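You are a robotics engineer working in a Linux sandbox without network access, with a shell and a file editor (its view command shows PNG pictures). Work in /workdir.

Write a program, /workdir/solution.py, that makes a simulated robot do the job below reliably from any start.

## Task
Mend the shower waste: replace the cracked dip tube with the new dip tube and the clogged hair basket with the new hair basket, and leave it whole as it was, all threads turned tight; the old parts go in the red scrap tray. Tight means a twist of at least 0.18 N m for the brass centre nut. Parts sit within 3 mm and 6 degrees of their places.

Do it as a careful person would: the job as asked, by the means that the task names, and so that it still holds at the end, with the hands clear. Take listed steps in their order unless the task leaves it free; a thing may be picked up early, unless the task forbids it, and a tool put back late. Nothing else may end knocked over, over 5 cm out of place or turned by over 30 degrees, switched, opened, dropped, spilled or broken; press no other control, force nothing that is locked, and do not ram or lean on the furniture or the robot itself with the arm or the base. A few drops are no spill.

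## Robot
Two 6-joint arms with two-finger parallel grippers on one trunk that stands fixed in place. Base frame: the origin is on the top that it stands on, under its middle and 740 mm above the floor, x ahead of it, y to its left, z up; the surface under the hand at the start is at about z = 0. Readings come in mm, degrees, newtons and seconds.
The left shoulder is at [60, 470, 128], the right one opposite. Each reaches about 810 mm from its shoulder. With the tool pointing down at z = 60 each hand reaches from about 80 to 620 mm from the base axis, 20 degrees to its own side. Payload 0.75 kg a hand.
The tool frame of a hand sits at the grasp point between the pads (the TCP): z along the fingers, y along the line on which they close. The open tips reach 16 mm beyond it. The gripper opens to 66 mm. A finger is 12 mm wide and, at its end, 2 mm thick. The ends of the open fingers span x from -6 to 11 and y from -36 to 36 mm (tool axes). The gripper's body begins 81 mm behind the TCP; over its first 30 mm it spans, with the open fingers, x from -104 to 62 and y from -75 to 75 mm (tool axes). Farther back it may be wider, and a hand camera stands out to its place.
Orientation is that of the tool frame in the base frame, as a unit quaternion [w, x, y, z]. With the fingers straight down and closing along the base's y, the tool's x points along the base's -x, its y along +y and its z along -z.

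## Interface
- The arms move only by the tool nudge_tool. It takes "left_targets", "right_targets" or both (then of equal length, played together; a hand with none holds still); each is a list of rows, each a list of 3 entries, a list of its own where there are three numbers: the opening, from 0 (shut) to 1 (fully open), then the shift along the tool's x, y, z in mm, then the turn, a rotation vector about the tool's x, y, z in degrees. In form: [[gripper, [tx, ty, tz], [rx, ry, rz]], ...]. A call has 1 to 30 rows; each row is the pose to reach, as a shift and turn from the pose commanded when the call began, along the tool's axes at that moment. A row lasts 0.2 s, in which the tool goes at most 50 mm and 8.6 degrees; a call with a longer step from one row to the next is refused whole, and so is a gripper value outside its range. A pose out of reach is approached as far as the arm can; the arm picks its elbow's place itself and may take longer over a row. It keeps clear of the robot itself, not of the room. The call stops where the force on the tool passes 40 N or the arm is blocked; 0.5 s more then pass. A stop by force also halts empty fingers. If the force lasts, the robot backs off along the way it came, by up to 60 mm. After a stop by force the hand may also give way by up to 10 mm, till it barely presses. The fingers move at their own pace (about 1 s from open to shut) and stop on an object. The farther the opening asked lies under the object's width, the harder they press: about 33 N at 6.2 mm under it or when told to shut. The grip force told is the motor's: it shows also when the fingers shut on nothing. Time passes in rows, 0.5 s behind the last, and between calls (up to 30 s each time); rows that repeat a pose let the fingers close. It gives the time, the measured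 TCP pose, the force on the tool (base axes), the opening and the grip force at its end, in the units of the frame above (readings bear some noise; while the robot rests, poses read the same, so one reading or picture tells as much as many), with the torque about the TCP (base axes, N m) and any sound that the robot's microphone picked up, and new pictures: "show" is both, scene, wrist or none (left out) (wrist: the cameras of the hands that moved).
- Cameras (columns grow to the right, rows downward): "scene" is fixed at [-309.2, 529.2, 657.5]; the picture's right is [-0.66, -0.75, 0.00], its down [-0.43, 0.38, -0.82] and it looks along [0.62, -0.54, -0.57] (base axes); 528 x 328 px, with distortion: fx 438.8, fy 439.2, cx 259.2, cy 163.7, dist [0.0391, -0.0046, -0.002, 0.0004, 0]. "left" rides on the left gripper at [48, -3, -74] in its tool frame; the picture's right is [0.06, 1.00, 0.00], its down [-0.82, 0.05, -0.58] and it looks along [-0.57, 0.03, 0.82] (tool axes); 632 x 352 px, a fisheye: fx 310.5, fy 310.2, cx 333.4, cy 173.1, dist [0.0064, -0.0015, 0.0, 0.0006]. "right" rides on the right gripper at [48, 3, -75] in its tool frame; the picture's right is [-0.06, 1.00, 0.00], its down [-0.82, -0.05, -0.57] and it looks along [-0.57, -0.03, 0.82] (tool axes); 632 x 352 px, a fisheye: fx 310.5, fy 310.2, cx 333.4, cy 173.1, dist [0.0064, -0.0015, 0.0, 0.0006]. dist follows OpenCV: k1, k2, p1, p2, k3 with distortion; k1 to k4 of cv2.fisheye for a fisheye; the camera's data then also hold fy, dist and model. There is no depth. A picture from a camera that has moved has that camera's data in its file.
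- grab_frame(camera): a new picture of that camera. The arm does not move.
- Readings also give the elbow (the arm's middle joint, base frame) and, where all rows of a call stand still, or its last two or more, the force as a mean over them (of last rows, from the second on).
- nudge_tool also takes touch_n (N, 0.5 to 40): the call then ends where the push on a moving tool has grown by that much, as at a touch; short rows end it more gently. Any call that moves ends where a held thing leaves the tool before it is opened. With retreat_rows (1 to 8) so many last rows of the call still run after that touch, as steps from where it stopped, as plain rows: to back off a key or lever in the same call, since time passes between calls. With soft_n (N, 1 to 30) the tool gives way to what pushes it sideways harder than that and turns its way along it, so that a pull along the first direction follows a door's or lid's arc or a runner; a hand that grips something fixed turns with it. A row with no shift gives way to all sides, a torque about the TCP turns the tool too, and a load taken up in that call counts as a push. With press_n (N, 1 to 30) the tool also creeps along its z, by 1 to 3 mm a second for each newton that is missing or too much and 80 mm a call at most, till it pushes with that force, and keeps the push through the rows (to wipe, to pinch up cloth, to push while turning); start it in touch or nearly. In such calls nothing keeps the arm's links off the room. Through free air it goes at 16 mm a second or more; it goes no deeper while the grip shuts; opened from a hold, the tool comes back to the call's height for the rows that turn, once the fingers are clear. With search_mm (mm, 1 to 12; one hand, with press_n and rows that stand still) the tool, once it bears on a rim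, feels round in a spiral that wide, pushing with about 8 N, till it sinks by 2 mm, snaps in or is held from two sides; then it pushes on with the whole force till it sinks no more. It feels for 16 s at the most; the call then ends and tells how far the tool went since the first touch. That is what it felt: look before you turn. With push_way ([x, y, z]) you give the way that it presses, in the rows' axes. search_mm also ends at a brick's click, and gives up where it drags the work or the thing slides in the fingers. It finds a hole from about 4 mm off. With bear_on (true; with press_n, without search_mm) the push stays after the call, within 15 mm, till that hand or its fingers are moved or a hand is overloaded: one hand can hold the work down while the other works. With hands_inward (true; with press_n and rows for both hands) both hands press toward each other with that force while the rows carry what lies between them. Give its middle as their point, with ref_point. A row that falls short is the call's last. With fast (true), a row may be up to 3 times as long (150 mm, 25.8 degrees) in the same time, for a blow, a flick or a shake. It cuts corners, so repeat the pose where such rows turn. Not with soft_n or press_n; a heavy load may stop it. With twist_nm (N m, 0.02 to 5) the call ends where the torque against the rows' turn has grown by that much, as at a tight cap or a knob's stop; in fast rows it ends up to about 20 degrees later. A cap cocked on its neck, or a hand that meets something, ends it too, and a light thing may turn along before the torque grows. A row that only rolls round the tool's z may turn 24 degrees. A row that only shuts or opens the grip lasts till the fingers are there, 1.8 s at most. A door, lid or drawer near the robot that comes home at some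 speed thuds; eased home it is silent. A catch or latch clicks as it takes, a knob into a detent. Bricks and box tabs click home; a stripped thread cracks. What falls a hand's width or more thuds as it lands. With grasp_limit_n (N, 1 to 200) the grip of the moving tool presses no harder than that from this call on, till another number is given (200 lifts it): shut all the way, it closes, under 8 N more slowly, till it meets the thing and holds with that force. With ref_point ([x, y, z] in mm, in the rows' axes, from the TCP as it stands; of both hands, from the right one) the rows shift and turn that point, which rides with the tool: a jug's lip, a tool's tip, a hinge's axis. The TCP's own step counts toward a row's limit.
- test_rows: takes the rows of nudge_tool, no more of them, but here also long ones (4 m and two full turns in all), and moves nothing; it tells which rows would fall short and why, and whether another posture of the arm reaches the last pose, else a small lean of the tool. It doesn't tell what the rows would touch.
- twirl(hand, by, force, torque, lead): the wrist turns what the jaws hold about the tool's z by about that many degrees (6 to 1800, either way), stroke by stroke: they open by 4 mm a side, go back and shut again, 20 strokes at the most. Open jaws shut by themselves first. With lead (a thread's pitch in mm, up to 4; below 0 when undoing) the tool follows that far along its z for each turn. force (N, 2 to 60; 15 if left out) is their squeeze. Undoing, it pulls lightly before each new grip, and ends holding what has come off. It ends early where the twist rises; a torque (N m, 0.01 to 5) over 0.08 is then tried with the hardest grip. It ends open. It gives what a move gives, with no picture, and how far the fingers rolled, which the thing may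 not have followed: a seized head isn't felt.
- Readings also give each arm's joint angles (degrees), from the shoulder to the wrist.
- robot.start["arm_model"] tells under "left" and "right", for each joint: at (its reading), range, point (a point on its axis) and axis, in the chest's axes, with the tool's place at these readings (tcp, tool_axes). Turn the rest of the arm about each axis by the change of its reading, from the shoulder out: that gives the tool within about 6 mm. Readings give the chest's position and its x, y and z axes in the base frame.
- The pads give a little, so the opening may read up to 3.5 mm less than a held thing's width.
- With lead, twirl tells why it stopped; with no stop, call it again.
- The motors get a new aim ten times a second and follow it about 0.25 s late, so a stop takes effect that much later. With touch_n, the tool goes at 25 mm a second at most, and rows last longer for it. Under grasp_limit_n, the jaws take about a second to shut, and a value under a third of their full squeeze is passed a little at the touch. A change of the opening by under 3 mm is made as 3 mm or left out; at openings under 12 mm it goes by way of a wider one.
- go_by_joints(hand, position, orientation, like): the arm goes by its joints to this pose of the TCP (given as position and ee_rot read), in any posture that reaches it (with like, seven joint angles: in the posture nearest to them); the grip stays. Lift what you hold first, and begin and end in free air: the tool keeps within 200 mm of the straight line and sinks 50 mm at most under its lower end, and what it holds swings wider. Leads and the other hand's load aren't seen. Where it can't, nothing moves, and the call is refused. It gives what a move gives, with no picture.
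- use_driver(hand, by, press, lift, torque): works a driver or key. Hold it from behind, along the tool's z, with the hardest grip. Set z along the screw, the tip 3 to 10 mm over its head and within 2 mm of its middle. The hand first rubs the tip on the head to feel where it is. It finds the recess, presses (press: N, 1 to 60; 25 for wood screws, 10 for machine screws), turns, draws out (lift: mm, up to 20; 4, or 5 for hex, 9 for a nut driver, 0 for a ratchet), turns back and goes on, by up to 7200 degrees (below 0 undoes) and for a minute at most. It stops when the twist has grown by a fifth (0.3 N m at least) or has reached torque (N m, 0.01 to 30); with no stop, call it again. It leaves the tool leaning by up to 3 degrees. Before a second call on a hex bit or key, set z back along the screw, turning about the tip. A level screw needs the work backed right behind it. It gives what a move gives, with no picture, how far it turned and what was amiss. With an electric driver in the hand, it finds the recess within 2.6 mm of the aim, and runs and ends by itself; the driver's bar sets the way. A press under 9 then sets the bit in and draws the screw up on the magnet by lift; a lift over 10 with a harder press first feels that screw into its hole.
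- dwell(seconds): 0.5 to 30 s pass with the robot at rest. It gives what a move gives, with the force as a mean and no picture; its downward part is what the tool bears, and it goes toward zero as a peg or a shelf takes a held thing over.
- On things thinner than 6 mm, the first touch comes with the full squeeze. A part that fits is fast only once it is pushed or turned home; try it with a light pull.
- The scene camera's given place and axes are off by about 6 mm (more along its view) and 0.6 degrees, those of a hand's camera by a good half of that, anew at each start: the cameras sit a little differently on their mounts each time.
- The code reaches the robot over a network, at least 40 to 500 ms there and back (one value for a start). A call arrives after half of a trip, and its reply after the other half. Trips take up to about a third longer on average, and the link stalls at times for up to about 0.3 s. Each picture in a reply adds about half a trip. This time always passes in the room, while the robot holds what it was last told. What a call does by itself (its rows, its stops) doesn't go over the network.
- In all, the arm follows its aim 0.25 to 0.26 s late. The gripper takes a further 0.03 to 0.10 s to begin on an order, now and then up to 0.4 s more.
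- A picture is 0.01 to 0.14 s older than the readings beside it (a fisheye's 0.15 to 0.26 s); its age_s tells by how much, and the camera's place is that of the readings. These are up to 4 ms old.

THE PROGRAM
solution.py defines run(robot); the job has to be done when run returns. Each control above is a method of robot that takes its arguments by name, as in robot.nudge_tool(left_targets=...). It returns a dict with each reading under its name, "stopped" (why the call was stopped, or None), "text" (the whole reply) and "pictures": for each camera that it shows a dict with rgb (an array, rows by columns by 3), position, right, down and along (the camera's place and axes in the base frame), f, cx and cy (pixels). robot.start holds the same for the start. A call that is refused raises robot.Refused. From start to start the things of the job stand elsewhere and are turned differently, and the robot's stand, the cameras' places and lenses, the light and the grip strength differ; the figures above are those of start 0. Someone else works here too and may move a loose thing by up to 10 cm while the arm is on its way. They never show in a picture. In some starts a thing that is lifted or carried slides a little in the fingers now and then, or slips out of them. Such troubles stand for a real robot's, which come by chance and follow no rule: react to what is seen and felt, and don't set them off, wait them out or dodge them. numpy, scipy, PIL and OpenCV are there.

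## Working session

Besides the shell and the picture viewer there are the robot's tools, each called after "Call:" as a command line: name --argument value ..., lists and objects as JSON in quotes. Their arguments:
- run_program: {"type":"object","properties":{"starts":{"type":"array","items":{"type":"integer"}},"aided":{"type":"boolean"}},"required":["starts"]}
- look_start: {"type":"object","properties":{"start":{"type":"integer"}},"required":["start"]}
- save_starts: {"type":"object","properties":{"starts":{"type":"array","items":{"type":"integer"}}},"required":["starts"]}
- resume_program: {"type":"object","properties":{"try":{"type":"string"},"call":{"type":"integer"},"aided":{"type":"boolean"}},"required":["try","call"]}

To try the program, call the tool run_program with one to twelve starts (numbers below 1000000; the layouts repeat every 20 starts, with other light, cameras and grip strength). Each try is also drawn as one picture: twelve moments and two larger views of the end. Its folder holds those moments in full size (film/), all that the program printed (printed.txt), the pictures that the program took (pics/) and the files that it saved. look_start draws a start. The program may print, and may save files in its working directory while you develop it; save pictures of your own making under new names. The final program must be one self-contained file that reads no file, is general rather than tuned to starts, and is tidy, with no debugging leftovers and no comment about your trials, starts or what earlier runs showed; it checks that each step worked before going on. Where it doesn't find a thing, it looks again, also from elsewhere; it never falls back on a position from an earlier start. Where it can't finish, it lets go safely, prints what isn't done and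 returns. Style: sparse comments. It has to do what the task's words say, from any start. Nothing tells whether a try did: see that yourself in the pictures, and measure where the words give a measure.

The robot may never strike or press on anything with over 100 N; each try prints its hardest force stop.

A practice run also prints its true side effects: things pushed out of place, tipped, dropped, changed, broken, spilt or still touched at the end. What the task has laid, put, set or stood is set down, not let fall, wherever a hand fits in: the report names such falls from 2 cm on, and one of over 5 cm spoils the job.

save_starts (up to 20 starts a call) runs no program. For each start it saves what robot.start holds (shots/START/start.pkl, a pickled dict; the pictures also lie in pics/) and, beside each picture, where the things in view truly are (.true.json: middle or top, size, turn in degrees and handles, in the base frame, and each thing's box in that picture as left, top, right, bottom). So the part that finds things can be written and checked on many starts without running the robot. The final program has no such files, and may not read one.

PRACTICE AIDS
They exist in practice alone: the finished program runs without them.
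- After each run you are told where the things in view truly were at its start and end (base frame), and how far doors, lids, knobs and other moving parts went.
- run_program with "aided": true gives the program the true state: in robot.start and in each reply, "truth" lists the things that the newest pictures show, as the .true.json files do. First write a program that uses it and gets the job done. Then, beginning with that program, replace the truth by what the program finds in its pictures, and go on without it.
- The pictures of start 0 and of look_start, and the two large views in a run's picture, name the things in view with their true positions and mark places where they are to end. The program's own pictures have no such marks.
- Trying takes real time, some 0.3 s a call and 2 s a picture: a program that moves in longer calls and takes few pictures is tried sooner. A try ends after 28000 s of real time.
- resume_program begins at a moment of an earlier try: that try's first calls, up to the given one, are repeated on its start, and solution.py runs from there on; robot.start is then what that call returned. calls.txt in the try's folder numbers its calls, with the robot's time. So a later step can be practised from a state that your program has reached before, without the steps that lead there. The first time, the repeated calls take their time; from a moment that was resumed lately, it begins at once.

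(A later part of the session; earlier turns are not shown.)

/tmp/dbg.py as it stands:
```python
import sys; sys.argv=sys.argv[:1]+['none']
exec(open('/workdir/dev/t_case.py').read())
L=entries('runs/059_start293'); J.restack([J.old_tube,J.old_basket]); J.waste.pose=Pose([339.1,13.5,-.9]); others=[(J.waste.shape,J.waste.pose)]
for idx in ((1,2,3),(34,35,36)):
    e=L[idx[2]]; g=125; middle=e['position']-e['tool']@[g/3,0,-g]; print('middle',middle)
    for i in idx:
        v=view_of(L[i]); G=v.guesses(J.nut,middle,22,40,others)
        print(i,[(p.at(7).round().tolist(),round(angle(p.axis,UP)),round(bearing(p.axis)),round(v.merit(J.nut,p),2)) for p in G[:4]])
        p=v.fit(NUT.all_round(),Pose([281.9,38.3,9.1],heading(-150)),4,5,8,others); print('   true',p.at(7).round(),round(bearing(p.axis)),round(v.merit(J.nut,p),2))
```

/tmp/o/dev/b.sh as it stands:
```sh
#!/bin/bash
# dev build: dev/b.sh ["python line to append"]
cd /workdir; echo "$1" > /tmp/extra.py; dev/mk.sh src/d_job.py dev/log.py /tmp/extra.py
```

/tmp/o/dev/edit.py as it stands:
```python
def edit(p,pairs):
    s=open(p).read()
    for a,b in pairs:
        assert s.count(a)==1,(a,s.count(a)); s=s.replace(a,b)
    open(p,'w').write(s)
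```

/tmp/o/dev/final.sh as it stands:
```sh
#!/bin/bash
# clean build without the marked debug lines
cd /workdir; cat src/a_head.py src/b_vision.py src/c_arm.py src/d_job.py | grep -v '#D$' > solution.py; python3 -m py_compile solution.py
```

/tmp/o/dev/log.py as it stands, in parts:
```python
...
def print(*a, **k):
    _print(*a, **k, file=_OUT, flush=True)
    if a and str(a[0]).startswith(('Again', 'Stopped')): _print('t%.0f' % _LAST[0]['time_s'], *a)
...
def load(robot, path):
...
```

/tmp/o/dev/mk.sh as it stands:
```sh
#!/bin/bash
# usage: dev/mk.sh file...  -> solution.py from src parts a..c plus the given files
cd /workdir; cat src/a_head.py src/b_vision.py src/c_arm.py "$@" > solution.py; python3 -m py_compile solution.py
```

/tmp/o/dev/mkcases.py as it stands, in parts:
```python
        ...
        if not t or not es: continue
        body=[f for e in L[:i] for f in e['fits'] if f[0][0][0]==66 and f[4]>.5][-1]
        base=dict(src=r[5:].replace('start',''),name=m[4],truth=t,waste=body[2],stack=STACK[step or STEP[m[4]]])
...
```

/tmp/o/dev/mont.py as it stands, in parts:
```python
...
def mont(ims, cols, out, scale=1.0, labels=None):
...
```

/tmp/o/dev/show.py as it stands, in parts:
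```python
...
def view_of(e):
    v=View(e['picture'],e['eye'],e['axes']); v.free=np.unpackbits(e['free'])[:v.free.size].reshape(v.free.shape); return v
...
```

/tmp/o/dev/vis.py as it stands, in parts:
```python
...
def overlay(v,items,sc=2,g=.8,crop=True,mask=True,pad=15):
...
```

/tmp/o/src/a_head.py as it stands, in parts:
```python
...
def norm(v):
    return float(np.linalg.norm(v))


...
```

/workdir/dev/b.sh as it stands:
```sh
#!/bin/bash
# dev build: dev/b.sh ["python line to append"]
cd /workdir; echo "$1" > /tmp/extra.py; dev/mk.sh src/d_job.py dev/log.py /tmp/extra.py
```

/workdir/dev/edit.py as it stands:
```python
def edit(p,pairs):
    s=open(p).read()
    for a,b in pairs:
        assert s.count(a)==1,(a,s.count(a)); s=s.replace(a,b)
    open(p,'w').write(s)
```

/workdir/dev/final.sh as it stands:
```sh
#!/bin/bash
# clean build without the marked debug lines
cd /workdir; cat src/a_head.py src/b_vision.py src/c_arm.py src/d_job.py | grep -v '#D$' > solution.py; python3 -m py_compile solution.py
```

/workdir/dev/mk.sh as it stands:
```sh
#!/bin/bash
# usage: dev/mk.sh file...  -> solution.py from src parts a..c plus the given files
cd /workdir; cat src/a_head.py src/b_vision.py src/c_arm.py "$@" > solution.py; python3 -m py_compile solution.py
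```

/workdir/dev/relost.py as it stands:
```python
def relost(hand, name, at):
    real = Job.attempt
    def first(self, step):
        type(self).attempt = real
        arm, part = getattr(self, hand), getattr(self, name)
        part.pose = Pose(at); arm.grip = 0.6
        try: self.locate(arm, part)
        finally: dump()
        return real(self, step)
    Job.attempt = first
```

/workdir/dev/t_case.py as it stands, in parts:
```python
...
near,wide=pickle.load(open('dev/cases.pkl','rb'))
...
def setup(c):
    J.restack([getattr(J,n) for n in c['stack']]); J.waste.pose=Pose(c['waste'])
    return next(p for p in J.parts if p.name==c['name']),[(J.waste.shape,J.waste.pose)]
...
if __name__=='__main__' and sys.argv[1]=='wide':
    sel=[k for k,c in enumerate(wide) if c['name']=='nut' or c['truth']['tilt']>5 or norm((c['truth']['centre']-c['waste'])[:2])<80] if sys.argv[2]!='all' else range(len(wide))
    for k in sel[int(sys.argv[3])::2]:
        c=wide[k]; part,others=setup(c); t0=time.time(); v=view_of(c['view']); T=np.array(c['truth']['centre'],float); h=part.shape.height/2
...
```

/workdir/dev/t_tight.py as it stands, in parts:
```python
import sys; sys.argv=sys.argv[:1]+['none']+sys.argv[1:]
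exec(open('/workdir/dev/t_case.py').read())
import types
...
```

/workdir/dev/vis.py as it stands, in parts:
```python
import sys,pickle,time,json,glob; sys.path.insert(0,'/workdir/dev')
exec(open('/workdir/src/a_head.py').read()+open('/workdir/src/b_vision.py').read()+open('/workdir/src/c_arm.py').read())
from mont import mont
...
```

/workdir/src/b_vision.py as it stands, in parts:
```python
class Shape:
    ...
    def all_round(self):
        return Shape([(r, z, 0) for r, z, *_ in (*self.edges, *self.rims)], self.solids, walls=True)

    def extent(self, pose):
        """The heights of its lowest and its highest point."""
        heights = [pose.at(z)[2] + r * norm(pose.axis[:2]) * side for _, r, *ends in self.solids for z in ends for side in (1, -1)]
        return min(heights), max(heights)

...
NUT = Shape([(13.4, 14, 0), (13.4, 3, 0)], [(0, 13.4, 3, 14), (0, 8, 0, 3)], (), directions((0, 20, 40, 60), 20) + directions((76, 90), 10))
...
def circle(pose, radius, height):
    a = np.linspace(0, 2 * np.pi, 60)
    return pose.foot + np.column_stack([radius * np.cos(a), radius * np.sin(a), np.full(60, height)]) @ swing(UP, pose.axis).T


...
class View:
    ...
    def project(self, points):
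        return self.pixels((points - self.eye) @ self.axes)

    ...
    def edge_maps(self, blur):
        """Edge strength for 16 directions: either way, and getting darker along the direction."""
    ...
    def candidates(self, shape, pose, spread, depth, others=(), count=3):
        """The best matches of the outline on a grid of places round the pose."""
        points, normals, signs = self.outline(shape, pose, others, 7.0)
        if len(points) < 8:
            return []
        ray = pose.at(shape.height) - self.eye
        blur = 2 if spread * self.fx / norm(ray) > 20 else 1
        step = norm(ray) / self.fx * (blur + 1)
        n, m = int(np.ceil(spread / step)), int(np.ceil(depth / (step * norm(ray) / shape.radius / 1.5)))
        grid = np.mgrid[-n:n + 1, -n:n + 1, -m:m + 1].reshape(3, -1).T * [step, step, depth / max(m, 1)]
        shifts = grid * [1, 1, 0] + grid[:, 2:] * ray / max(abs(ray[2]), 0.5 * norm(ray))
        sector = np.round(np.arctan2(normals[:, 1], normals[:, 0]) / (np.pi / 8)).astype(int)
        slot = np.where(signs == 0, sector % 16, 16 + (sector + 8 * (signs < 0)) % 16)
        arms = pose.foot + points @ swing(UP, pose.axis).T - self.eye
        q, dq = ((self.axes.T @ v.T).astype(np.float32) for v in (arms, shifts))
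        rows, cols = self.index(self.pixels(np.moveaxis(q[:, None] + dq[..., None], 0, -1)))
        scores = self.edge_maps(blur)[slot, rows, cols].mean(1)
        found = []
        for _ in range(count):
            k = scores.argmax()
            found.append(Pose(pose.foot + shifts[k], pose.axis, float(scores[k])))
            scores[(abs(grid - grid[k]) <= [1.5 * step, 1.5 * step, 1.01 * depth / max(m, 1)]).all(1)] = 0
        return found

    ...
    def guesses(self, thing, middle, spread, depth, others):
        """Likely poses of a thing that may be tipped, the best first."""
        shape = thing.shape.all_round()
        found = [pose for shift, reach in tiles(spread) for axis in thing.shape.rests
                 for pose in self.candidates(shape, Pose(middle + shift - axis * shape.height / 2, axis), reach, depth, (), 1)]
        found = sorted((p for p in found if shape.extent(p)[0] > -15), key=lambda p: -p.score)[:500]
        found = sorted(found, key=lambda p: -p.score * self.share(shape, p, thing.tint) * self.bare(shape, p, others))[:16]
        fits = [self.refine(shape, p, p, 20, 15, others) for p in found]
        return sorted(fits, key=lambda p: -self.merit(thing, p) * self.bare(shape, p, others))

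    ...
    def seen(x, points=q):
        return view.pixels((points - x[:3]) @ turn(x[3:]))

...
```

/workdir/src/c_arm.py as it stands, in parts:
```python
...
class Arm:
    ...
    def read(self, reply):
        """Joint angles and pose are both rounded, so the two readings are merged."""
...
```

```bash
cd /workdir; cat /tmp/n0.txt /tmp/n1.txt | sort -n; python3 -c "
import pickle; n,w=pickle.load(open('dev/cases.pkl','rb')); print(len(n),len(w))"
```

```text
 0 clogged basket true  25 off   9 | ok  0.75 tilt  25 err [ 9. -1. -0.] | alt 0.40 tilt 159  9s
 1 nut            true  90 off   9 | ok  0.68 tilt  91 err [ 7.  3. -2.] | alt 0.36 tilt 130  4s
 2 new basket     true  24 off   9 | ok  0.79 tilt  24 err [ 7.  3. -0.] | alt 0.35 tilt 159  12s
 3 cracked tube   true 180 off   9 | ok  0.70 tilt 180 err [-1. -2. -1.] | alt None  40s
 4 new tube       true  10 off   9 | ok  0.68 tilt   9 err [ 1. -1. -1.] | alt None  32s
 5 nut            true 119 off   9 | ok  0.72 tilt 119 err [-5.  1.  1.] | alt 0.50 tilt 155  6s
 6 clogged basket true  77 off   9 | ok  0.69 tilt  77 err [6. 3. 0.] | alt 0.27 tilt 155  10s
 7 cracked tube   true  20 off   9 | ok  0.68 tilt  20 err [ 3.  1. -1.] | alt None  39s
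 8 new tube       true  21 off   9 | ok  0.64 tilt  21 err [ 3.  4. -1.] | alt 0.30 tilt 158  29s
 9 cracked tube   true 180 off   9 | ok  0.72 tilt 180 err [-3. -2. -1.] | alt 0.43 tilt 0  34s
10 clogged basket true  77 off   9 | ok  0.63 tilt  77 err [-9.  2. -1.] | alt 0.42 tilt 103  6s
11 cracked tube   true 166 off   9 | ok  0.65 tilt 166 err [-10.   2.   1.] | alt None  37s
12 new tube       true  26 off   9 | ok  0.69 tilt  26 err [-9.  0. -3.] | alt None  31s
13 new basket     true  19 off   9 | ok  0.78 tilt  21 err [-10.   2.  -1.] | alt None  9s
14 new tube       true   0 off   3 | ok  0.69 tilt   1 err [ 1. -1. -0.] | alt None  37s
15 new tube       true   0 off   2 | ok  0.69 tilt   0 err [ 2.  1. -3.] | alt None  33s
16 cover          true   0 off  15 | ok  0.63 tilt   0 err [ 8. -1.  0.] | alt 0.38 tilt 180  29s
17 nut            true  90 off 127 | BAD 0.45 tilt 115 err [64. 99. 86.] | alt 0.40 tilt 116  5s
18 nut            true  90 off  26 | ok  0.64 tilt  89 err [11.  1. -3.] | alt 0.39 tilt 138  2s
19 nut            true 180 off  12 | ok  0.73 tilt 178 err [11.  4. -0.] | alt 0.47 tilt 147  4s
20 nut            true   0 off   9 | ok  0.74 tilt   2 err [-8.  2. -1.] | alt 0.46 tilt 40  4s
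21 nut            true   0 off   9 | ok  0.73 tilt   1 err [-8.  1. -2.] | alt None  4s
22 new basket     true   0 off  10 | ok  0.74 tilt   1 err [-9.  1. -0.] | alt 0.35 tilt 29  10s
23 cover          true   0 off  17 | ok  0.63 tilt   0 err [ 1.  0. -0.] | alt 0.34 tilt 44  25s
24 nut            true   0 off   4 | ok  0.77 tilt   1 err [ 5.  0. -0.] | alt None  6s
25 clogged basket true   0 off   4 | ok  0.80 tilt   1 err [3. 1. 0.] | alt 0.32 tilt 177  9s
26 clogged basket true   0 off   4 | ok  0.79 tilt   1 err [3. 1. 0.] | alt None  10s
27 cracked tube   true   0 off   6 | ok  0.67 tilt   0 err [ 4. -0.  0.] | alt 0.40 tilt 156  17s
28 new basket     true   0 off   3 | ok  0.76 tilt   1 err [ 3.  1. -0.] | alt 0.28 tilt 177  11s
29 new basket     true   0 off   5 | ok  0.87 tilt   0 err [ 4. -0.  0.] | alt None  9s
30 nut            true   0 off  55 | BAD 0.27 tilt  95 err [19. 10. 31.] | alt 0.15 tilt 63  6s
31 nut            true   0 off   5 | ok  0.72 tilt   1 err [ 4. -0.  0.] | alt 0.49 tilt 28  5s
32 cover          true   0 off  66 | BAD 0.19 tilt  90 err [ 30. -27.  26.] | alt 0.18 tilt 33  23s
33 cover          true   0 off  12 | ok  0.60 tilt   1 err [11. -2. -2.] | alt 0.39 tilt 179  23s
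34 cover          true   0 off   4 | ok  0.61 tilt   0 err [ 2. -3. -1.] | alt 0.40 tilt 179  24s
35 clogged basket true   0 off   3 | ok  0.71 tilt   0 err [1. 0. 0.] | alt 0.30 tilt 135  8s
36 cover          true   0 off   8 | ok  0.63 tilt   1 err [-5.  3. -0.] | alt None  22s
37 cover          true   0 off   6 | ok  0.63 tilt   0 err [ 5. -1. -2.] | alt 0.42 tilt 180  24s
38 cover          true   0 off   6 | ok  0.60 tilt   0 err [ 6. -1. -2.] | alt 0.40 tilt 179  25s
39 nut            true   0 off   7 | ok  0.64 tilt   2 err [ 6.  5. -1.] | alt 0.39 tilt 30  5s
40 nut            true   0 off   9 | ok  0.73 tilt   1 err [ 5.  5. -2.] | alt 0.51 tilt 28  5s
41 nut            true 180 off  73 | BAD 0.77 tilt 179 err [-17.  43. -67.] | alt None  5s
42 nut            true 179 off  65 | BAD 0.76 tilt 179 err [  6.   4. -66.] | alt None  5s
43 nut            true 180 off   7 | ok  0.76 tilt 179 err [ 5.  4. -2.] | alt 0.52 tilt 31  5s
44 nut            true 180 off   7 | ok  0.76 tilt 179 err [ 4.  5. -2.] | alt 0.52 tilt 147  5s
45 nut None off 76
46 nut            true  90 off  23 | ok  0.68 tilt  89 err [-0. -3. -0.] | alt 0.38 tilt 179  5s
47 nut None off 66
48 nut            true  90 off  54 | BAD 0.40 tilt 179 err [35. -0. 34.] | alt 0.40 tilt 115  5s
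49 nut None off 74
50 nut            true  90 off  11 | ok  0.68 tilt  90 err [-0. -3. -1.] | alt None  5s
51 nut            true  48 off  11 | BAD 0.67 tilt 133 err [ 9. -3.  2.] | alt 0.67 tilt 47  6s
52 nut            true 180 off  15 | ok  0.73 tilt 178 err [12.  5. -2.] | alt 0.48 tilt 150  3s
53 new basket     true   0 off   9 | ok  0.76 tilt   1 err [-9.  1.  0.] | alt 0.35 tilt 159  8s
54 new tube       true 178 off   9 | ok  0.71 tilt 178 err [-8.  0. -0.] | alt None  21s
55 new tube       true  52 off  22 | ok  0.65 tilt  52 err [-9. -0. -2.] | alt None  22s
56 new tube       true  52 off  10 | ok  0.68 tilt  51 err [-9. -0. -1.] | alt None  25s
57 new tube       true  52 off  46 | ok  0.72 tilt  52 err [-10.   1.  -1.] | alt 0.30 tilt 52  25s
58 new tube       true 180 off  74 | ok  0.34 tilt 173 err [ 4.  3. 12.] | alt 0.29 tilt 19  31s
59 new tube       true 180 off  35 | ok  0.73 tilt 180 err [3. 1. 0.] | alt None  29s
60 new tube       true  52 off  14 | ok  0.55 tilt  52 err [ 1.  1. -0.] | alt 0.20 tilt 169  30s
61 new tube       true  52 off 120 | BAD 0.23 tilt  32 err [137. -64.  -8.] | alt 0.23 tilt 179  28s
62 new tube       true  52 off 157 | BAD 0.16 tilt  57 err [130.  42.  -5.] | alt 0.15 tilt 158  26s
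63 new tube       true  52 off 114 | BAD 0.16 tilt 159 err [126.  15.  51.] | alt 0.15 tilt 54  28s
64 new tube       true  52 off 140 | BAD 0.27 tilt  31 err [149. -64. -15.] | alt 0.23 tilt 53  27s
65 new tube       true  52 off  45 | BAD 0.19 tilt  58 err [24. 18. 24.] | alt 0.19 tilt 35  29s
66 new tube       true  52 off 187 | BAD 0.20 tilt  22 err [153. -63.  -9.] | alt 0.20 tilt 52  28s
67 new tube       true  52 off 160 | BAD 0.21 tilt  23 err [155. -39.   9.] | alt 0.19 tilt 12  31s
310 260
```

```bash
cd /workdir; kill -- -$(cat /tmp/bash_jobs.1000/15e22f23f076/pid); 
sed -i "s/        body=\[f for e in L\[:i\] for f in e\['fits'\] if f\[0\]\[0\]\[0\]==66 and f\[4\]>.5\]\[-1\]/        body=([f for e in L[:i] for f in e['fits'] if f[0][0][0]==66 and f[4]>.5] or [f for e in L for f in e['fits'] if f[0][0][0]==66 and f[4]>.5][:1] or [None])[-1]\n        if body is None: continue/" dev/mkcases.py; python3 dev/mkcases.py > /tmp/cases.txt; head -1 /tmp/cases.txt; python3 - <<'E'
import pickle,numpy as np
n,w=pickle.load(open('/workdir/dev/cases.pkl','rb'))
sel=[];seen=[]
for k,c in enumerate(n):
    off=np.linalg.norm(c['middle']-c['truth']['centre'])
    key=(c['name'],c['src'][4:],c['truth']['tilt'],tuple(c['truth']['centre']))
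    if off<30 and seen.count(key)<2 and c['name']=='nut': sel.append(k); seen.append(key)
print(len(sel),sel); open('/tmp/selnut.txt','w').write(' '.join(map(str,sel)))
sel=[];seen=[]
for k,c in enumerate(n):
    off=np.linalg.norm(c['middle']-c['truth']['centre'])
    key=(c['name'],c['truth']['tilt']//20)
    if off<30 and key not in seen and c['name']!='nut': sel.append(k); seen.append(key)
print(len(sel),sel); open('/tmp/selother.txt','w').write(' '.join(map(str,sel)))
E
cat > dev/allnear.sh <<'E'
#!/bin/bash
# allnear.sh list out
cd /workdir; A=$(tr ' ' '\n' < $1 | awk 'NR%2' | paste -sd,); B=$(tr ' ' '\n' < $1 | awk '(NR+1)%2' | paste -sd,)
(python3 dev/t_case.py near $A > /tmp/n0.txt & python3 dev/t_case.py near $B > /tmp/n1.txt; wait); sort -n /tmp/n0.txt /tmp/n1.txt > $2; grep -c ' ok ' $2; grep -v ' ok ' $2
E
time dev/allnear.sh /tmp/selnut.txt /tmp/nut_base.txt
```

```text
317 266
67 [1, 5, 18, 19, 20, 21, 24, 31, 39, 40, 43, 44, 46, 50, 51, 52, 88, 89, 90, 92, 93, 94, 95, 98, 99, 100, 101, 103, 104, 117, 118, 127, 128, 129, 136, 142, 148, 151, 165, 192, 193, 203, 220, 228, 229, 238, 241, 248, 258, 267, 272, 273, 274, 280, 288, 289, 292, 294, 300, 303, 304, 305, 310, 311, 312, 314, 315]
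22 [0, 2, 3, 4, 6, 7, 8, 11, 13, 16, 25, 27, 54, 55, 72, 86, 107, 132, 154, 181, 198, 263]
65
51 nut            true  48 off  11 | BAD 0.67 tilt 133 err [ 9. -3.  2.] | alt 0.67 tilt 47  6s
95 nut            true  64 off   2 | BAD 0.71 tilt 115 err [-1.  2.  2.] | alt 0.45 tilt 154  5s
real	2m39.160s
user	5m8.809s
sys	0m2.963s
```

```bash
cd /workdir; python3 - <<'E'
import pickle,numpy as np
n,w=pickle.load(open('/workdir/dev/cases.pkl','rb'))
sel=[];seen=[]
for k,c in enumerate(w):
    T=np.array(c['truth']['centre'],float)
    key=(c['name'],c['src'][4:],c['truth']['tilt']//10,tuple(T//10))
    if c['name']=='nut' and key not in seen and np.linalg.norm((T-c['point'])[:2])<170: sel.append(k); seen.append(key)
print(len(sel),sel); open('/tmp/wnut.txt','w').write(' '.join(map(str,sel)))
E
python3 - <<'E'
exec(open('/workdir/dev/edit.py').read())
edit('/workdir/dev/t_case.py',[("""    sel=[k for k,c in enumerate(wide) if c['name']=='nut' or c['truth']['tilt']>5 or norm((c['truth']['centre']-c['waste'])[:2])<80] if sys.argv[2]!='all' else range(len(wide))
""","""    sel=[int(x) for x in open(sys.argv[2]).read().split()]
""")])
E
cat > dev/allwide.sh <<'E'
#!/bin/bash
cd /workdir; (python3 dev/t_case.py wide $1 0 > /tmp/n0.txt & python3 dev/t_case.py wide $1 1 > /tmp/n1.txt; wait); sort -n /tmp/n0.txt /tmp/n1.txt > $2; cat $2
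E
chmod +x dev/allwide.sh; time timeout 560 dev/allwide.sh /tmp/wnut.txt /tmp/wnut_base.txt
```

```text
54 [10, 19, 28, 54, 55, 75, 76, 77, 81, 87, 94, 95, 96, 98, 99, 111, 112, 113, 114, 115, 116, 117, 127, 132, 133, 139, 144, 150, 152, 161, 167, 168, 187, 191, 199, 200, 204, 207, 212, 219, 220, 226, 230, 236, 244, 245, 246, 247, 252, 255, 260, 261, 263, 264]
10 039_21  nut            tilt  90 r 111 z 14 d  25 | up 0.33  | 0.64* 0.63* 0.63* 0.63* 0.62* 0.62* | 5s
19 039_23  nut            tilt   0 r 186 z  7 d   9 | up 0.69* | 0.76* 0.75* 0.75* 0.74* 0.73* 0.73* | 5s
28 039_24  nut            tilt 119 r  31 z 69 d  16 | up 0.35  | 0.66* 0.65* 0.65* 0.65* 0.65* 0.64* | 5s
54 039_29  nut            tilt   0 r 189 z  7 d  15 | up 0.60* | 0.78* 0.76* 0.75* 0.75* 0.62* 0.61* | 5s
55 039_29  nut            tilt   0 r 192 z  7 d   3 | up 0.61* | 0.77* 0.76* 0.76* 0.71* 0.68* 0.62* | 5s
75 041_1   nut            tilt  90 r 133 z 13 d  29 | up 0.39  | 0.63* 0.61* 0.60* 0.50  0.47  0.47  | 5s
76 041_1   nut            tilt 180 r 147 z  7 d  34 | up 0.60* | 0.82* 0.82* 0.79* 0.79* 0.78* 0.78* | 5s
77 041_10  nut            tilt   0 r 122 z  7 d   9 | up 0.61* | 0.80* 0.79* 0.78* 0.76* 0.75* 0.71* | 6s
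81 041_14  nut            tilt   0 r 245 z  7 d   9 | up 0.69* | 0.76* 0.75* 0.74* 0.74* 0.73* 0.73* | 5s
87 041_14  nut            tilt   0 r 263 z  7 d   3 | up 0.71* | 0.77* 0.76* 0.76* 0.75* 0.75* 0.74* | 5s
94 041_7   nut            tilt   0 r 192 z  7 d   8 | up 0.58* | 0.79* 0.79* 0.79* 0.77* 0.76* 0.75* | 5s
95 041_7   nut            tilt   0 r 194 z  7 d  12 | up 0.58* | 0.80* 0.79* 0.78* 0.77* 0.76* 0.75* | 5s
96 041_9   nut            tilt  90 r  34 z 68 d  36 | up 0.37  | 0.60* 0.59* 0.58* 0.57* 0.51* 0.46~ | 5s
98 042_0   nut            tilt  48 r  31 z 66 d   9 | up 0.39  | 0.65* 0.63* 0.62* 0.61* 0.61* 0.54* | 5s
99 042_1   nut            tilt 180 r 144 z  7 d  79 | up 0.64* | 0.72* 0.69* 0.69* 0.68* 0.68* 0.66* | 5s
111 042_2   nut            tilt  90 r  33 z 68 d  18 | up 0.38  | 0.68  0.54  0.52  0.49  0.47~ 0.41* | 5s
112 042_2   nut            tilt   0 r 199 z  7 d   1 | up 0.61* | 0.79* 0.78* 0.76* 0.75* 0.71* 0.69* | 6s
113 042_2   nut            tilt 180 r 155 z  7 d  54 | up 0.41* | 0.44  0.43  0.41* 0.40  0.39  0.38* | 6s
114 042_3   nut            tilt  64 r  32 z 67 d   5 | up 0.35  | 0.63* 0.63* 0.62* 0.62* 0.62* 0.61* | 5s
115 042_3   nut            tilt  90 r 193 z 14 d   5 | up 0.00  | 0.60* 0.60* 0.60* 0.60* 0.59* 0.59* | 5s
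116 042_3   nut            tilt 180 r 146 z  7 d  40 | up 0.68* | 0.74* 0.73* 0.69* 0.63* 0.63* 0.61* | 5s
117 042_3   nut            tilt 180 r 131 z  7 d  56 | up 0.67* | 0.79* 0.79* 0.77* 0.76* 0.75* 0.70* | 6s
127 046_60  nut            tilt  68 r  10 z 87 d  37 | up 0.38~ | 0.53* 0.45~ 0.42  0.40* 0.39~ 0.39* | 5s
132 046_61  nut            tilt   0 r   7 z 91 d   8 | up 0.00  | 0.36* 0.35* 0.32* 0.31* 0.31* 0.31* | 5s
133 046_62  nut            tilt   0 r  84 z  7 d  32 | up 0.61* | 0.74* 0.72* 0.72* 0.70* 0.68* 0.67* | 5s
139 046_64  nut            tilt   0 r 112 z  7 d  32 | up 0.71* | 0.74* 0.73* 0.71* 0.65* 0.61* 0.60* | 6s
144 046_65  nut            tilt   0 r 338 z  7 d   7 | up 0.63* | 0.75* 0.75* 0.75* 0.75* 0.71* 0.71* | 6s
150 046_68  nut            tilt   0 r 158 z  7 d   1 | up 0.67* | 0.78* 0.78* 0.77* 0.76* 0.75* 0.75* | 6s
152 046_69  nut            tilt   0 r 156 z  7 d  18 | up 0.49* | 0.47* 0.40  0.39  0.38  0.37  0.36  | 6s
161 046_72  nut            tilt   0 r 362 z  7 d  88 | up 0.60* | 0.81* 0.80* 0.79* 0.79* 0.79* 0.78* | 5s
167 046_75  nut            tilt   0 r   7 z 91 d   4 | up 0.00  | 0.53  0.52  0.52  0.52  0.50  0.45  | 6s
168 046_78  nut            tilt   0 r   1 z 91 d  35 | up 0.24~ | 0.74* 0.74* 0.65* 0.61* 0.48* 0.47  | 6s
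187 048_80  nut            tilt   0 r 157 z  7 d   6 | up 0.57* | 0.78* 0.78* 0.77* 0.76* 0.75* 0.74* | 5s
191 048_81  nut            tilt   0 r 111 z  7 d   4 | up 0.71* | 0.73* 0.72* 0.66* 0.61* 0.59* 0.59* | 5s
199 048_83  nut            tilt  90 r  35 z 67 d  26 | up 0.43~ | 0.66* 0.64* 0.63* 0.50* 0.49* 0.49* | 5s
200 048_83  nut            tilt  90 r  34 z 68 d   5 | up 0.42~ | 0.56* 0.47* 0.50* 0.44~ 0.43* 0.42* | 5s
204 048_87  nut            tilt   0 r 187 z  7 d   9 | up 0.58* | 0.80* 0.78* 0.78* 0.77* 0.77* 0.75* | 6s
207 048_90  nut            tilt   0 r 120 z  7 d  20 | up 0.65* | 0.81* 0.81* 0.79* 0.79* 0.77* 0.77* | 6s
212 048_93  nut            tilt  90 r 230 z 14 d   9 | up 0.00  | 0.70* 0.70* 0.70* 0.70* 0.69* 0.69* | 5s
219 048_99  nut            tilt  90 r  39 z 68 d  23 | up 0.00  | 0.63* 0.61* 0.61* 0.57  0.56  0.55  | 6s
220 048_99  nut            tilt   0 r 150 z  7 d   5 | up 0.72* | 0.77* 0.77* 0.74* 0.74* 0.74* 0.74* | 5s
226 050_46  nut            tilt   0 r 165 z  7 d  21 | up 0.70* | 0.73* 0.72* 0.71* 0.69* 0.69* 0.68* | 5s
230 050_49  nut            tilt 180 r 173 z  7 d  40 | up 0.35* | 0.44  0.43  0.41  0.40  0.40  0.40  | 5s
236 050_52  nut            tilt   0 r 194 z  7 d  20 | up 0.59* | 0.72* 0.69* 0.69* 0.69* 0.69* 0.66* | 6s
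244 050_58  nut            tilt 180 r 133 z  7 d  28 | up 0.63* | 0.76* 0.76* 0.75* 0.75* 0.75* 0.74* | 6s
245 050_58  nut            tilt  90 r 132 z 14 d   3 | up 0.42  | 0.62* 0.51  0.50  0.50  0.49  0.48  | 6s
246 050_58  nut            tilt   0 r 131 z  7 d   3 | up 0.70* | 0.77* 0.76* 0.75* 0.75* 0.74* 0.74* | 6s
247 050_58  nut            tilt   0 r 169 z  7 d  78 | up 0.69* | 0.73* 0.70* 0.70* 0.65* 0.63* 0.63* | 6s
252 050_60  nut            tilt   0 r 159 z  7 d   7 | up 0.59* | 0.76* 0.75* 0.72* 0.69* 0.65* 0.65* | 6s
255 050_87  nut            tilt 180 r  87 z  7 d  15 | up 0.65* | 0.72* 0.68* 0.68* 0.65* 0.65* 0.65* | 6s
260 058_225 nut            tilt   0 r 352 z  7 d  13 | up 0.73* | 0.75* 0.74* 0.74* 0.74* 0.74* 0.74* | 6s
261 058_225 nut            tilt  90 r 160 z 14 d  50 | up 0.19  | 0.61* 0.61* 0.60* 0.60* 0.60* 0.59* | 6s
263 058_233 nut            tilt   0 r 254 z  7 d   3 | up 0.63* | 0.78* 0.78* 0.77* 0.77* 0.77* 0.76* | 6s
264 058_293 nut            tilt  90 r  72 z 13 d  34 | up 0.33  | 0.58* 0.58* 0.57* 0.57* 0.54* 0.52* | 6s
real	2m29.618s
user	4m53.940s
sys	0m1.749s
```

```bash
cd /workdir; python3 - <<'E'
exec(open('/workdir/dev/edit.py').read())
edit('/workdir/src/b_vision.py',[
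('''        scores = self.edge_maps(blur)[slot, rows, cols].mean(1)
''','''        scores = self.edge_maps(blur)[slot, rows, cols].mean(1) * (shape.extent(pose)[0] + shifts[:, 2] > -16)
'''),
('''        found = sorted((p for p in found if shape.extent(p)[0] > -15), key=lambda p: -p.score)[:500]
''','''        found = sorted(found, key=lambda p: -p.score)[:500]
''')])
E
dev/b.sh; python3 /tmp/dbg.py; echo "111 113 127 132 152 167 200 219 230 245 264 96" > /tmp/whard.txt; dev/allwide.sh /tmp/whard.txt /tmp/o.txt
python3 - <<'E'
import sys; sys.argv=['x','none']
exec(open('/workdir/dev/t_case.py').read())
ims=[];lab=[]
for k in (111,113,132,152,167,230):
    c=wide[k]; part,others=setup(c); v=view_of(c['view']); T=np.array(c['truth']['centre'],float)
    G=v.guesses(part,c['point'],150,45,others)
    im=overlay(v,[(NUT.all_round(),G[0])],sc=1,crop=False,mask=False); im=np.array(im).copy()
    u=v.project(T[None])[0]; cv2.circle(im,(int(u[0]),int(u[1])),30,(255,0,255),1); ims.append(im); lab.append(str(k))
mont(ims,3,'/tmp/m.png',0.8,lab)
E
```

```text
middle [273.43  33.42  11.78]
1 [([273.0, 35.0, 13.0], 90, 29, 0.64), ([273.0, 35.0, 13.0], 90, 28, 0.64), ([272.0, 35.0, 13.0], 90, 27, 0.62), ([275.0, 41.0, 11.0], 52, -61, 0.48)]
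   true [275.  36.  10.] -151 0.6
2 [([274.0, 34.0, 9.0], 91, 28, 0.58), ([274.0, 34.0, 10.0], 90, 29, 0.58), ([276.0, 35.0, 10.0], 90, -151, 0.57), ([276.0, 35.0, 11.0], 90, -150, 0.57)]
   true [277.  35.   9.] -151 0.57
3 [([273.0, 35.0, 13.0], 88, 30, 0.64), ([273.0, 35.0, 14.0], 88, 30, 0.64), ([273.0, 35.0, 13.0], 88, 30, 0.63), ([273.0, 35.0, 13.0], 88, 30, 0.63)]
   true [276.  35.  10.] -150 0.62
middle [277.51  32.92  10.47]
34 [([272.0, 35.0, 12.0], 90, 28, 0.62), ([272.0, 35.0, 12.0], 89, 27, 0.62), ([272.0, 34.0, 11.0], 89, 25, 0.6), ([274.0, 37.0, 10.0], 84, -51, 0.35)]
   true [275.  36.   9.] -150 0.59
35 [([273.0, 34.0, 11.0], 90, 30, 0.62), ([274.0, 34.0, 10.0], 90, 29, 0.62), ([274.0, 34.0, 10.0], 90, 29, 0.62), ([276.0, 35.0, 10.0], 90, -150, 0.6)]
   true [276.  35.   9.] -150 0.6
36 [([273.0, 34.0, 10.0], 89, 30, 0.7), ([273.0, 34.0, 10.0], 89, 30, 0.7), ([273.0, 34.0, 10.0], 89, 30, 0.7), ([273.0, 34.0, 10.0], 89, 30, 0.7)]
   true [276.  35.   9.] -150 0.68
96 041_9   nut            tilt  90 r  34 z 68 d  36 | up 0.37  | 0.60* 0.59* 0.58* 0.57* 0.51* 0.46~ | 7s
111 042_2   nut            tilt  90 r  33 z 68 d  18 | up 0.38  | 0.68  0.54  0.52  0.49  0.47~ 0.41* | 8s
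113 042_2   nut            tilt 180 r 155 z  7 d  54 | up 0.41* | 0.44  0.43  0.41* 0.40  0.39  0.38* | 7s
127 046_60  nut            tilt  68 r  10 z 87 d  37 | up 0.38~ | 0.53* 0.45~ 0.42  0.40* 0.39~ 0.39* | 9s
132 046_61  nut            tilt   0 r   7 z 91 d   8 | up 0.00  | 0.36* 0.35* 0.32* 0.31* 0.31* 0.31* | 8s
152 046_69  nut            tilt   0 r 156 z  7 d  18 | up 0.49* | 0.47* 0.40  0.39  0.38  0.37  0.36  | 8s
167 046_75  nut            tilt   0 r   7 z 91 d   4 | up 0.00  | 0.53  0.52  0.52  0.52  0.50  0.45  | 8s
200 048_83  nut            tilt  90 r  34 z 68 d   5 | up 0.42~ | 0.56* 0.47* 0.50* 0.44~ 0.43* 0.42* | 7s
219 048_99  nut            tilt  90 r  39 z 68 d  23 | up 0.00  | 0.63* 0.61* 0.61* 0.57  0.56  0.55  | 7s
230 050_49  nut            tilt 180 r 173 z  7 d  40 | up 0.35* | 0.44  0.43  0.41  0.40  0.40  0.40  | 7s
245 050_58  nut            tilt  90 r 132 z 14 d   3 | up 0.42  | 0.62* 0.51  0.50  0.50  0.49  0.48  | 7s
264 058_293 nut            tilt  90 r  72 z 13 d  34 | up 0.33  | 0.58* 0.58* 0.57* 0.57* 0.54* 0.52* | 7s
```

View /tmp/m.png

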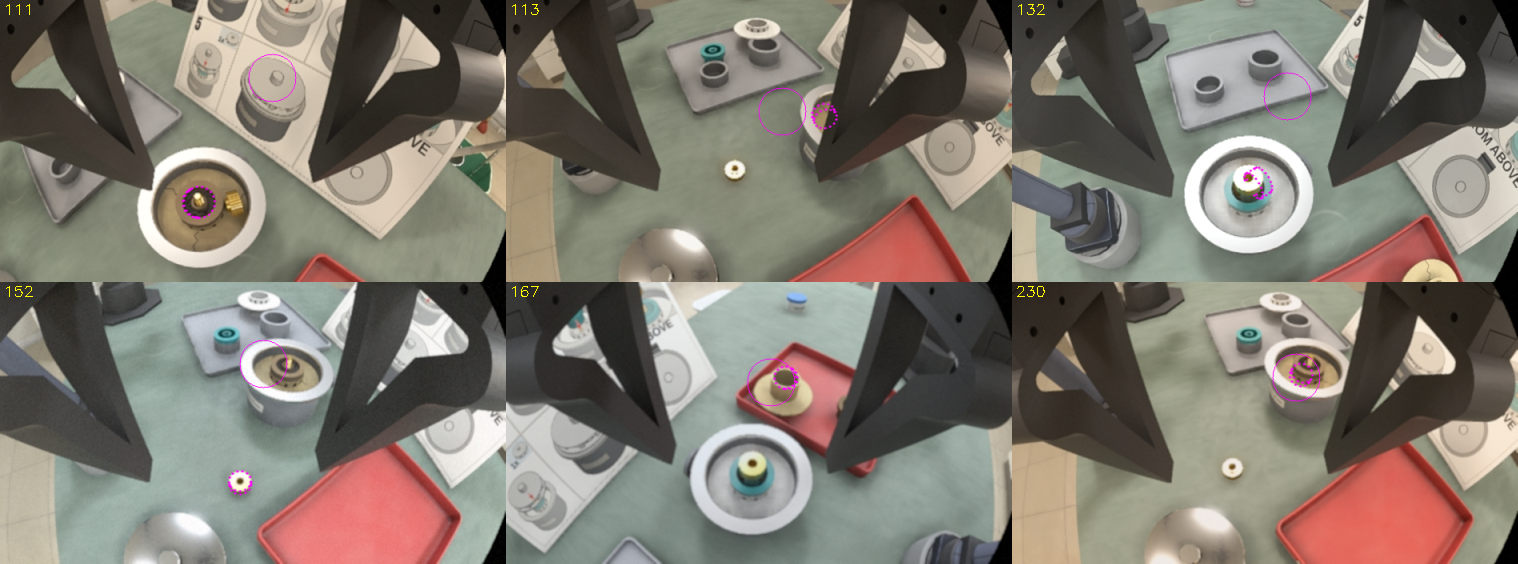

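```bash
cd /workdir; dev/allnear.sh /tmp/selnut.txt /tmp/nut_new.txt; dev/allnear.sh /tmp/selother.txt /tmp/other_new.txt; echo "relost('left','nut',[290,40,120]); resume('058_start293', 2); _STOP=3" > /tmp/extra.py; dev/mk.sh src/d_job.py dev/log.py dev/relost.py /tmp/extra.py
```

```text
65
51 nut            true  48 off  11 | BAD 0.67 tilt 133 err [ 9. -3.  2.] | alt 0.67 tilt 47  7s
95 nut            true  64 off   2 | BAD 0.71 tilt 115 err [-1.  2.  2.] | alt 0.45 tilt 154  6s
22
```

Call:
resume_program --try "058_start293" --call 137 --aided true

```text
start 293: the program ran to its end; ended at 583 s after 116 calls; force stops 0; side effects: none; picture: runs/061_start293/film.png
truly, at the start (base frame, mm): shower waste body middle [348.0, 12.0, 45.0], turned -106.0 degrees; new dip tube middle [361.0, 246.0, 30.0], turned -91.0 degrees; new hair basket middle [246.0, 228.0, 21.0], turned -91.0 degrees; chrome waste cover middle [338.0, 15.0, 90.0], turned -106.0 degrees; red scrap tray top [271.0, -235.0, 4.0], turned -83.0 degrees; waste spares tray middle [317.0, 267.0, 19.0], turned -91.0 degrees; red scrap tray middle [271.0, -235.0, 14.0], turned -83.0 degrees; shower waste leaflet middle [571.0, 3.0, 133.0], turned -90.0 degrees
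truly, at the end (base frame, mm): shower waste body middle [349.0, 11.0, 45.0], turned -105.0 degrees; new dip tube middle [361.0, 246.0, 30.0], turned -91.0 degrees; new hair basket middle [246.0, 228.0, 21.0], turned -91.0 degrees; brass centre nut middle [131.0, 123.0, 7.0], turned 163.0 degrees; chrome waste cover middle [68.0, 204.0, 23.0], turned -106.0 degrees; cracked dip tube middle [339.0, 13.0, 42.0], turned -105.0 degrees; clogged hair basket middle [339.0, 13.0, 60.0], turned -105.0 degrees; red scrap tray top [271.0, -235.0, 4.0], turned -83.0 degrees; red scrap tray middle [271.0, -235.0, 14.0], turned -83.0 degrees; waste spares tray middle [317.0, 267.0, 19.0], turned -91.0 degrees; tap grease tub middle [480.0, -510.0, 20.0], turned -110.0 degrees
```

```bash
cd /workdir; cat runs/061_start293/dev.txt | cut -c1-170; dev/b.sh
```

```text
1 t314 locate left nut
4 t318 search left nut
6 t325 examine left nut
examined 0.64 (array([272.7,  33.3,  10.6]), 92)
     T brass centre nut [272.0, 36.0, 13.0] yaw 119.0 tilt 90 [-3.0, 30.0]
12 t348 undo_nut 
12 t348 pick_up left nut
grip rough cost 3.0 yaw 3 slope 20 lean 0 width 27 tool 20 room 4.5
15 t359 take left nut
27 t382 park left
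spot [132. 120.   0.] 75.98759 [  0.  40. -40.  80. -80.]
36 t399 examine left nut
examined 0.75 (array([130.5, 123.2,  10.5]), 90)
     T brass centre nut [131.0, 126.0, 13.0] yaw 161.0 tilt 90 [-3.0, 30.0]
48 t431 pick_up left nut
grip  cost 1.1 yaw 91 slope 65 lean -25 width 25 tool 25 room 7.8
52 t445 take left nut
64 t472 park left
spot [132. 120.   0.] 75.98759 [80.]
73 t490 examine left nut
  ! 75 494.2 left left hand out of reach, approached as far as the arm can: row 5 (row 5: joint 6 at its end (1 is at the shoulder); short by 1.0 mm and 4.0 degrees)
  ! 76 495.5 left left hand out of reach, approached as far as the arm can: row 2 (row 2: joint 6 at its end (1 is at the shoulder); short by 3.0 mm and 4.0 degrees)
  ! 77 496.6 left left hand out of reach, approached as far as the arm can: row 1 (row 1: joint 6 at its end (1 is at the shoulder); short by 4.0 mm and 6.0 degrees)
  ! 79 499.0 left left hand out of reach, approached as far as the arm can: row 1 (row 1: joint 6 at its end (1 is at the shoulder); short by 3.0 mm and 6.0 degrees)
examined 0.5 (array([124.1, 113.1,   5. ]), 1)
     T brass centre nut [124.0, 116.0, 7.0] yaw 163.0 tilt 0 [0.0, 14.0]
88 t521 search left nut
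95 t538 pick_up left nut
grip  cost -18.0 yaw -0 slope 0 lean 0 width 25 tool 0 room 13.5
98 t546 take left nut
108 t565 park left
spot [132. 120.   0.] 75.98759 [  0.  40. -40.  80. -80.]
115 t578 leave 
```

Call:
run_program --starts '[242,234]' --aided true

```text
start 242: the program ran to its end; ended at 724 s after 427 calls; force stops 0; side effects: none; picture: runs/062_start242/film.png
truly, at the start (base frame, mm): shower waste body middle [354.0, -116.0, 45.0], turned -70.0 degrees; new dip tube middle [362.0, 187.0, 29.0], turned -21.0 degrees; new hair basket middle [250.0, 154.0, 19.0], turned -1.0 degrees; chrome waste cover middle [344.0, -120.0, 90.0], turned -70.0 degrees; red scrap tray top [288.0, -349.0, 4.0], turned -87.0 degrees; red scrap tray middle [288.0, -349.0, 14.0], turned -87.0 degrees; waste spares tray middle [302.0, 144.0, 19.0], turned -88.0 degrees; shower waste leaflet middle [570.0, -100.0, 133.0], turned -90.0 degrees
truly, at the end (base frame, mm): shower waste body middle [357.0, -115.0, 45.0], turned -71.0 degrees; new dip tube middle [347.0, -118.0, 42.0], turned -49.0 degrees; new hair basket middle [347.0, -118.0, 60.0], turned -8.0 degrees; brass centre nut middle [347.0, -118.0, 82.0], turned -65.0 degrees; chrome waste cover middle [347.0, -118.0, 90.0], turned -71.0 degrees; cracked dip tube middle [332.0, -345.0, 28.0], turned -100.0 degrees; clogged hair basket middle [232.0, -350.0, 19.0], turned -87.0 degrees; red scrap tray top [288.0, -349.0, 4.0], turned -87.0 degrees; red scrap tray middle [288.0, -349.0, 14.0], turned -87.0 degrees; waste spares tray middle [302.0, 144.0, 19.0], turned -88.0 degrees; thread tape reel middle [462.0, 457.0, 23.0], turned -90.0 degrees; thread tape reel middle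 [460.0, 460.0, 8.0], turned -90.0 degrees

start 234: the program ran to its end; ended at 908 s after 493 calls; force stops 0; side effects: none; picture: runs/062_start234/film.png
truly, at the start (base frame, mm): shower waste body middle [365.0, 11.0, 45.0], turned -93.0 degrees; new dip tube middle [358.0, 238.0, 30.0], turned -95.0 degrees; new hair basket middle [253.0, 290.0, 19.0], turned 153.0 degrees; chrome waste cover middle [354.0, 11.0, 90.0], turned -93.0 degrees; cracked dip tube middle [354.0, 11.0, 42.0], turned -93.0 degrees; clogged hair basket middle [354.0, 11.0, 60.0], turned -93.0 degrees; red scrap tray top [275.0, -191.0, 4.0], turned -84.0 degrees; waste spares tray middle [315.0, 262.0, 19.0], turned -95.0 degrees; red scrap tray middle [275.0, -191.0, 14.0], turned -84.0 degrees; shower waste leaflet middle [577.0, 0.0, 133.0], turned -92.0 degrees
truly, at the end (base frame, mm): shower waste body middle [365.0, 10.0, 45.0], turned -92.0 degrees; new dip tube middle [356.0, 10.0, 42.0], turned -111.0 degrees; new hair basket middle [356.0, 10.0, 60.0], turned 136.0 degrees; chrome waste cover middle [355.0, 10.0, 90.0], turned -92.0 degrees; cracked dip tube middle [326.0, -194.0, 28.0], turned -103.0 degrees; clogged hair basket middle [226.0, -204.0, 19.0], turned -90.0 degrees; red scrap tray top [275.0, -191.0, 4.0], turned -84.0 degrees; red scrap tray middle [275.0, -191.0, 14.0], turned -84.0 degrees; waste spares tray middle [315.0, 262.0, 19.0], turned -95.0 degrees
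```

```bash
cd /workdir; cat runs/062_start234/printed.txt; cut -c1-150 runs/062_start234/dev.txt | grep -v "^     T" | head -120
```

```text
survey 0.65 [5, 4]
[s1.pkl call 42]
42 t100 open_cover 
46 t110 hold_down right
ledge 58.4 75.3
58 t132 take left cover
  ! 61 136.4 left stopped in row 3 (left hand): the force on the tool changed by as much as was asked; the commanded pose now lies on the row's line, 
pull 6 [ 0.2 -0.  -0.1] [0.1 0.4 0.1]
  ! 69 147.9 left heard: pop
pull 10 [ 0.8 -1.  15.4] [0.1 0.3 0.1]
73 t159 park left
spot [ 68. 200.   0.] 111.99998 [  0.  40. -40.  80. -80.]
[s2.pkl call 82]
82 t177 undo_nut 
77.3 79.4 81.5 83.8 lift [ 0.3 -0.2 13. ] [ 0.8 -0.9 -0.3]
146 t318 park left
spot [152. 140.   0.] 50.399994 [  0.  40. -40.  80. -80.]
[s3.pkl call 154]
154 t336 scrap clogged basket
158 t346 take right clogged basket
lift [ 0.6  0.3 10.8] [ 0.8  0.3 -0.2]
tray (array([ 280., -188.,    4.]), np.float64(6.0)) (array([ 280., -196.,    4.]), np.float64(6.0))
[s4.pkl call 182]
182 t387 scrap cracked tube
184 t392 take right cracked tube
lift [-0.1 -0.1 12.6] [0.  0.  0.4]
tray (array([ 280., -192.,    4.]), np.float64(6.0)) (array([ 280., -200.,    4.]), np.float64(6.0))
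[s5.pkl call 216]
216 t446 fit_spare new tube
217 t449 pick_up left new tube
grip  cost -17.3 yaw -0 slope 6 lean 0 width 47 tool 6 room 61.5
220 t455 take left new tube
228 t469 insert left new tube
sight (array([-0.6,  0.5,  0.5]), 0.63, 0.54)
  ! 233 483.4 left stopped in row 4 (left hand): the force on the tool changed by as much as was asked; the commanded pose now lies on the row's line,
peck [0. 0. 0.] 33.6 [-2.0, 2.6, -0.3]
press 3 17.2
new tube seated 20.763703730903117
[s6.pkl call 252]
252 t510 fit_spare new basket
252 t510 pick_up left new basket
grip  cost -17.3 yaw 0 slope 6 lean 0 width 47 tool 5 room 70.6
255 t517 take left new basket
263 t530 insert left new basket
  ! 267 539.2 left stopped in row 3 (left hand): the force on the tool changed by as much as was asked; the commanded pose now lies on the row's line,
peck [0. 0. 0.] 89.3 [3.6, -4.7, 5.3]
peck [0. 0. 0.] 88.1 [-0.6, 2.8, 13.9]
peck [0. 0. 0.] 81.8 [3.4, -4.0, 1.6]
press 3 46.1
new basket seated 45.48722989140158
[s7.pkl call 301]
301 t584 do_up_nut 
301 t584 pick_up left nut
grip  cost -18.0 yaw 0 slope 0 lean 0 width 25 tool 0 room 19.2
304 t591 take left nut
313 t606 insert left nut
  ! 317 614.4 left stopped in row 3 (left hand): the force on the tool changed by as much as was asked; the commanded pose now lies on the row's line,
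peck [0. 0. 0.] 84.6 [-0.6, 1.3, 7.5]
press 3 84.6
83.8 83.2 82.7 81.7 81.2 80.5 79.7 79.1 78.5 77.8 76.9 76.3 75.8   ! 435 820.6 left stopped in row 16 (left hand): the torque grew by the amount asked
twists [ 0 15 20 26 25 27 16 16 15  6 24 27 28 36 34]
[s8.pkl call 457]
457 t845 close_cover 
460 t850 pick_up left cover
grip  cost -18.0 yaw -0 slope 0 lean 0 width 22 tool 0 room 86.5
463 t857 take left cover
471 t870 insert left cover
sight (array([-0. ,  0.6,  0.1]), 0.74, 0.4)
  ! 476 882.2 left stopped in row 3 (left hand): the force on the tool changed by as much as was asked; the commanded pose now lies on the row's line,
peck [0. 0. 0.] 70.5 [6.0, -9.5, 3.2]
push 4 68.3 [0.2, 0.5, 10.2]
push 9 68.3 [-3.2, 4.7, 12.1]
  ! 487 896.6 left heard: snap
push 14 67.4 [2.0, -4.1, 20.0]
cover seated 67.07302090651498
492 t903 leave 
```

```bash
cd /workdir; dev/final.sh; grep -n "DEBUG\|TRUE\|#D\| tr(" solution.py | head; wc -l solution.py; rm -rf old/src_060 old/final_060.py; cp -r src old/src_063; cp solution.py old/final_063.py
```

```text
1461 solution.py
```

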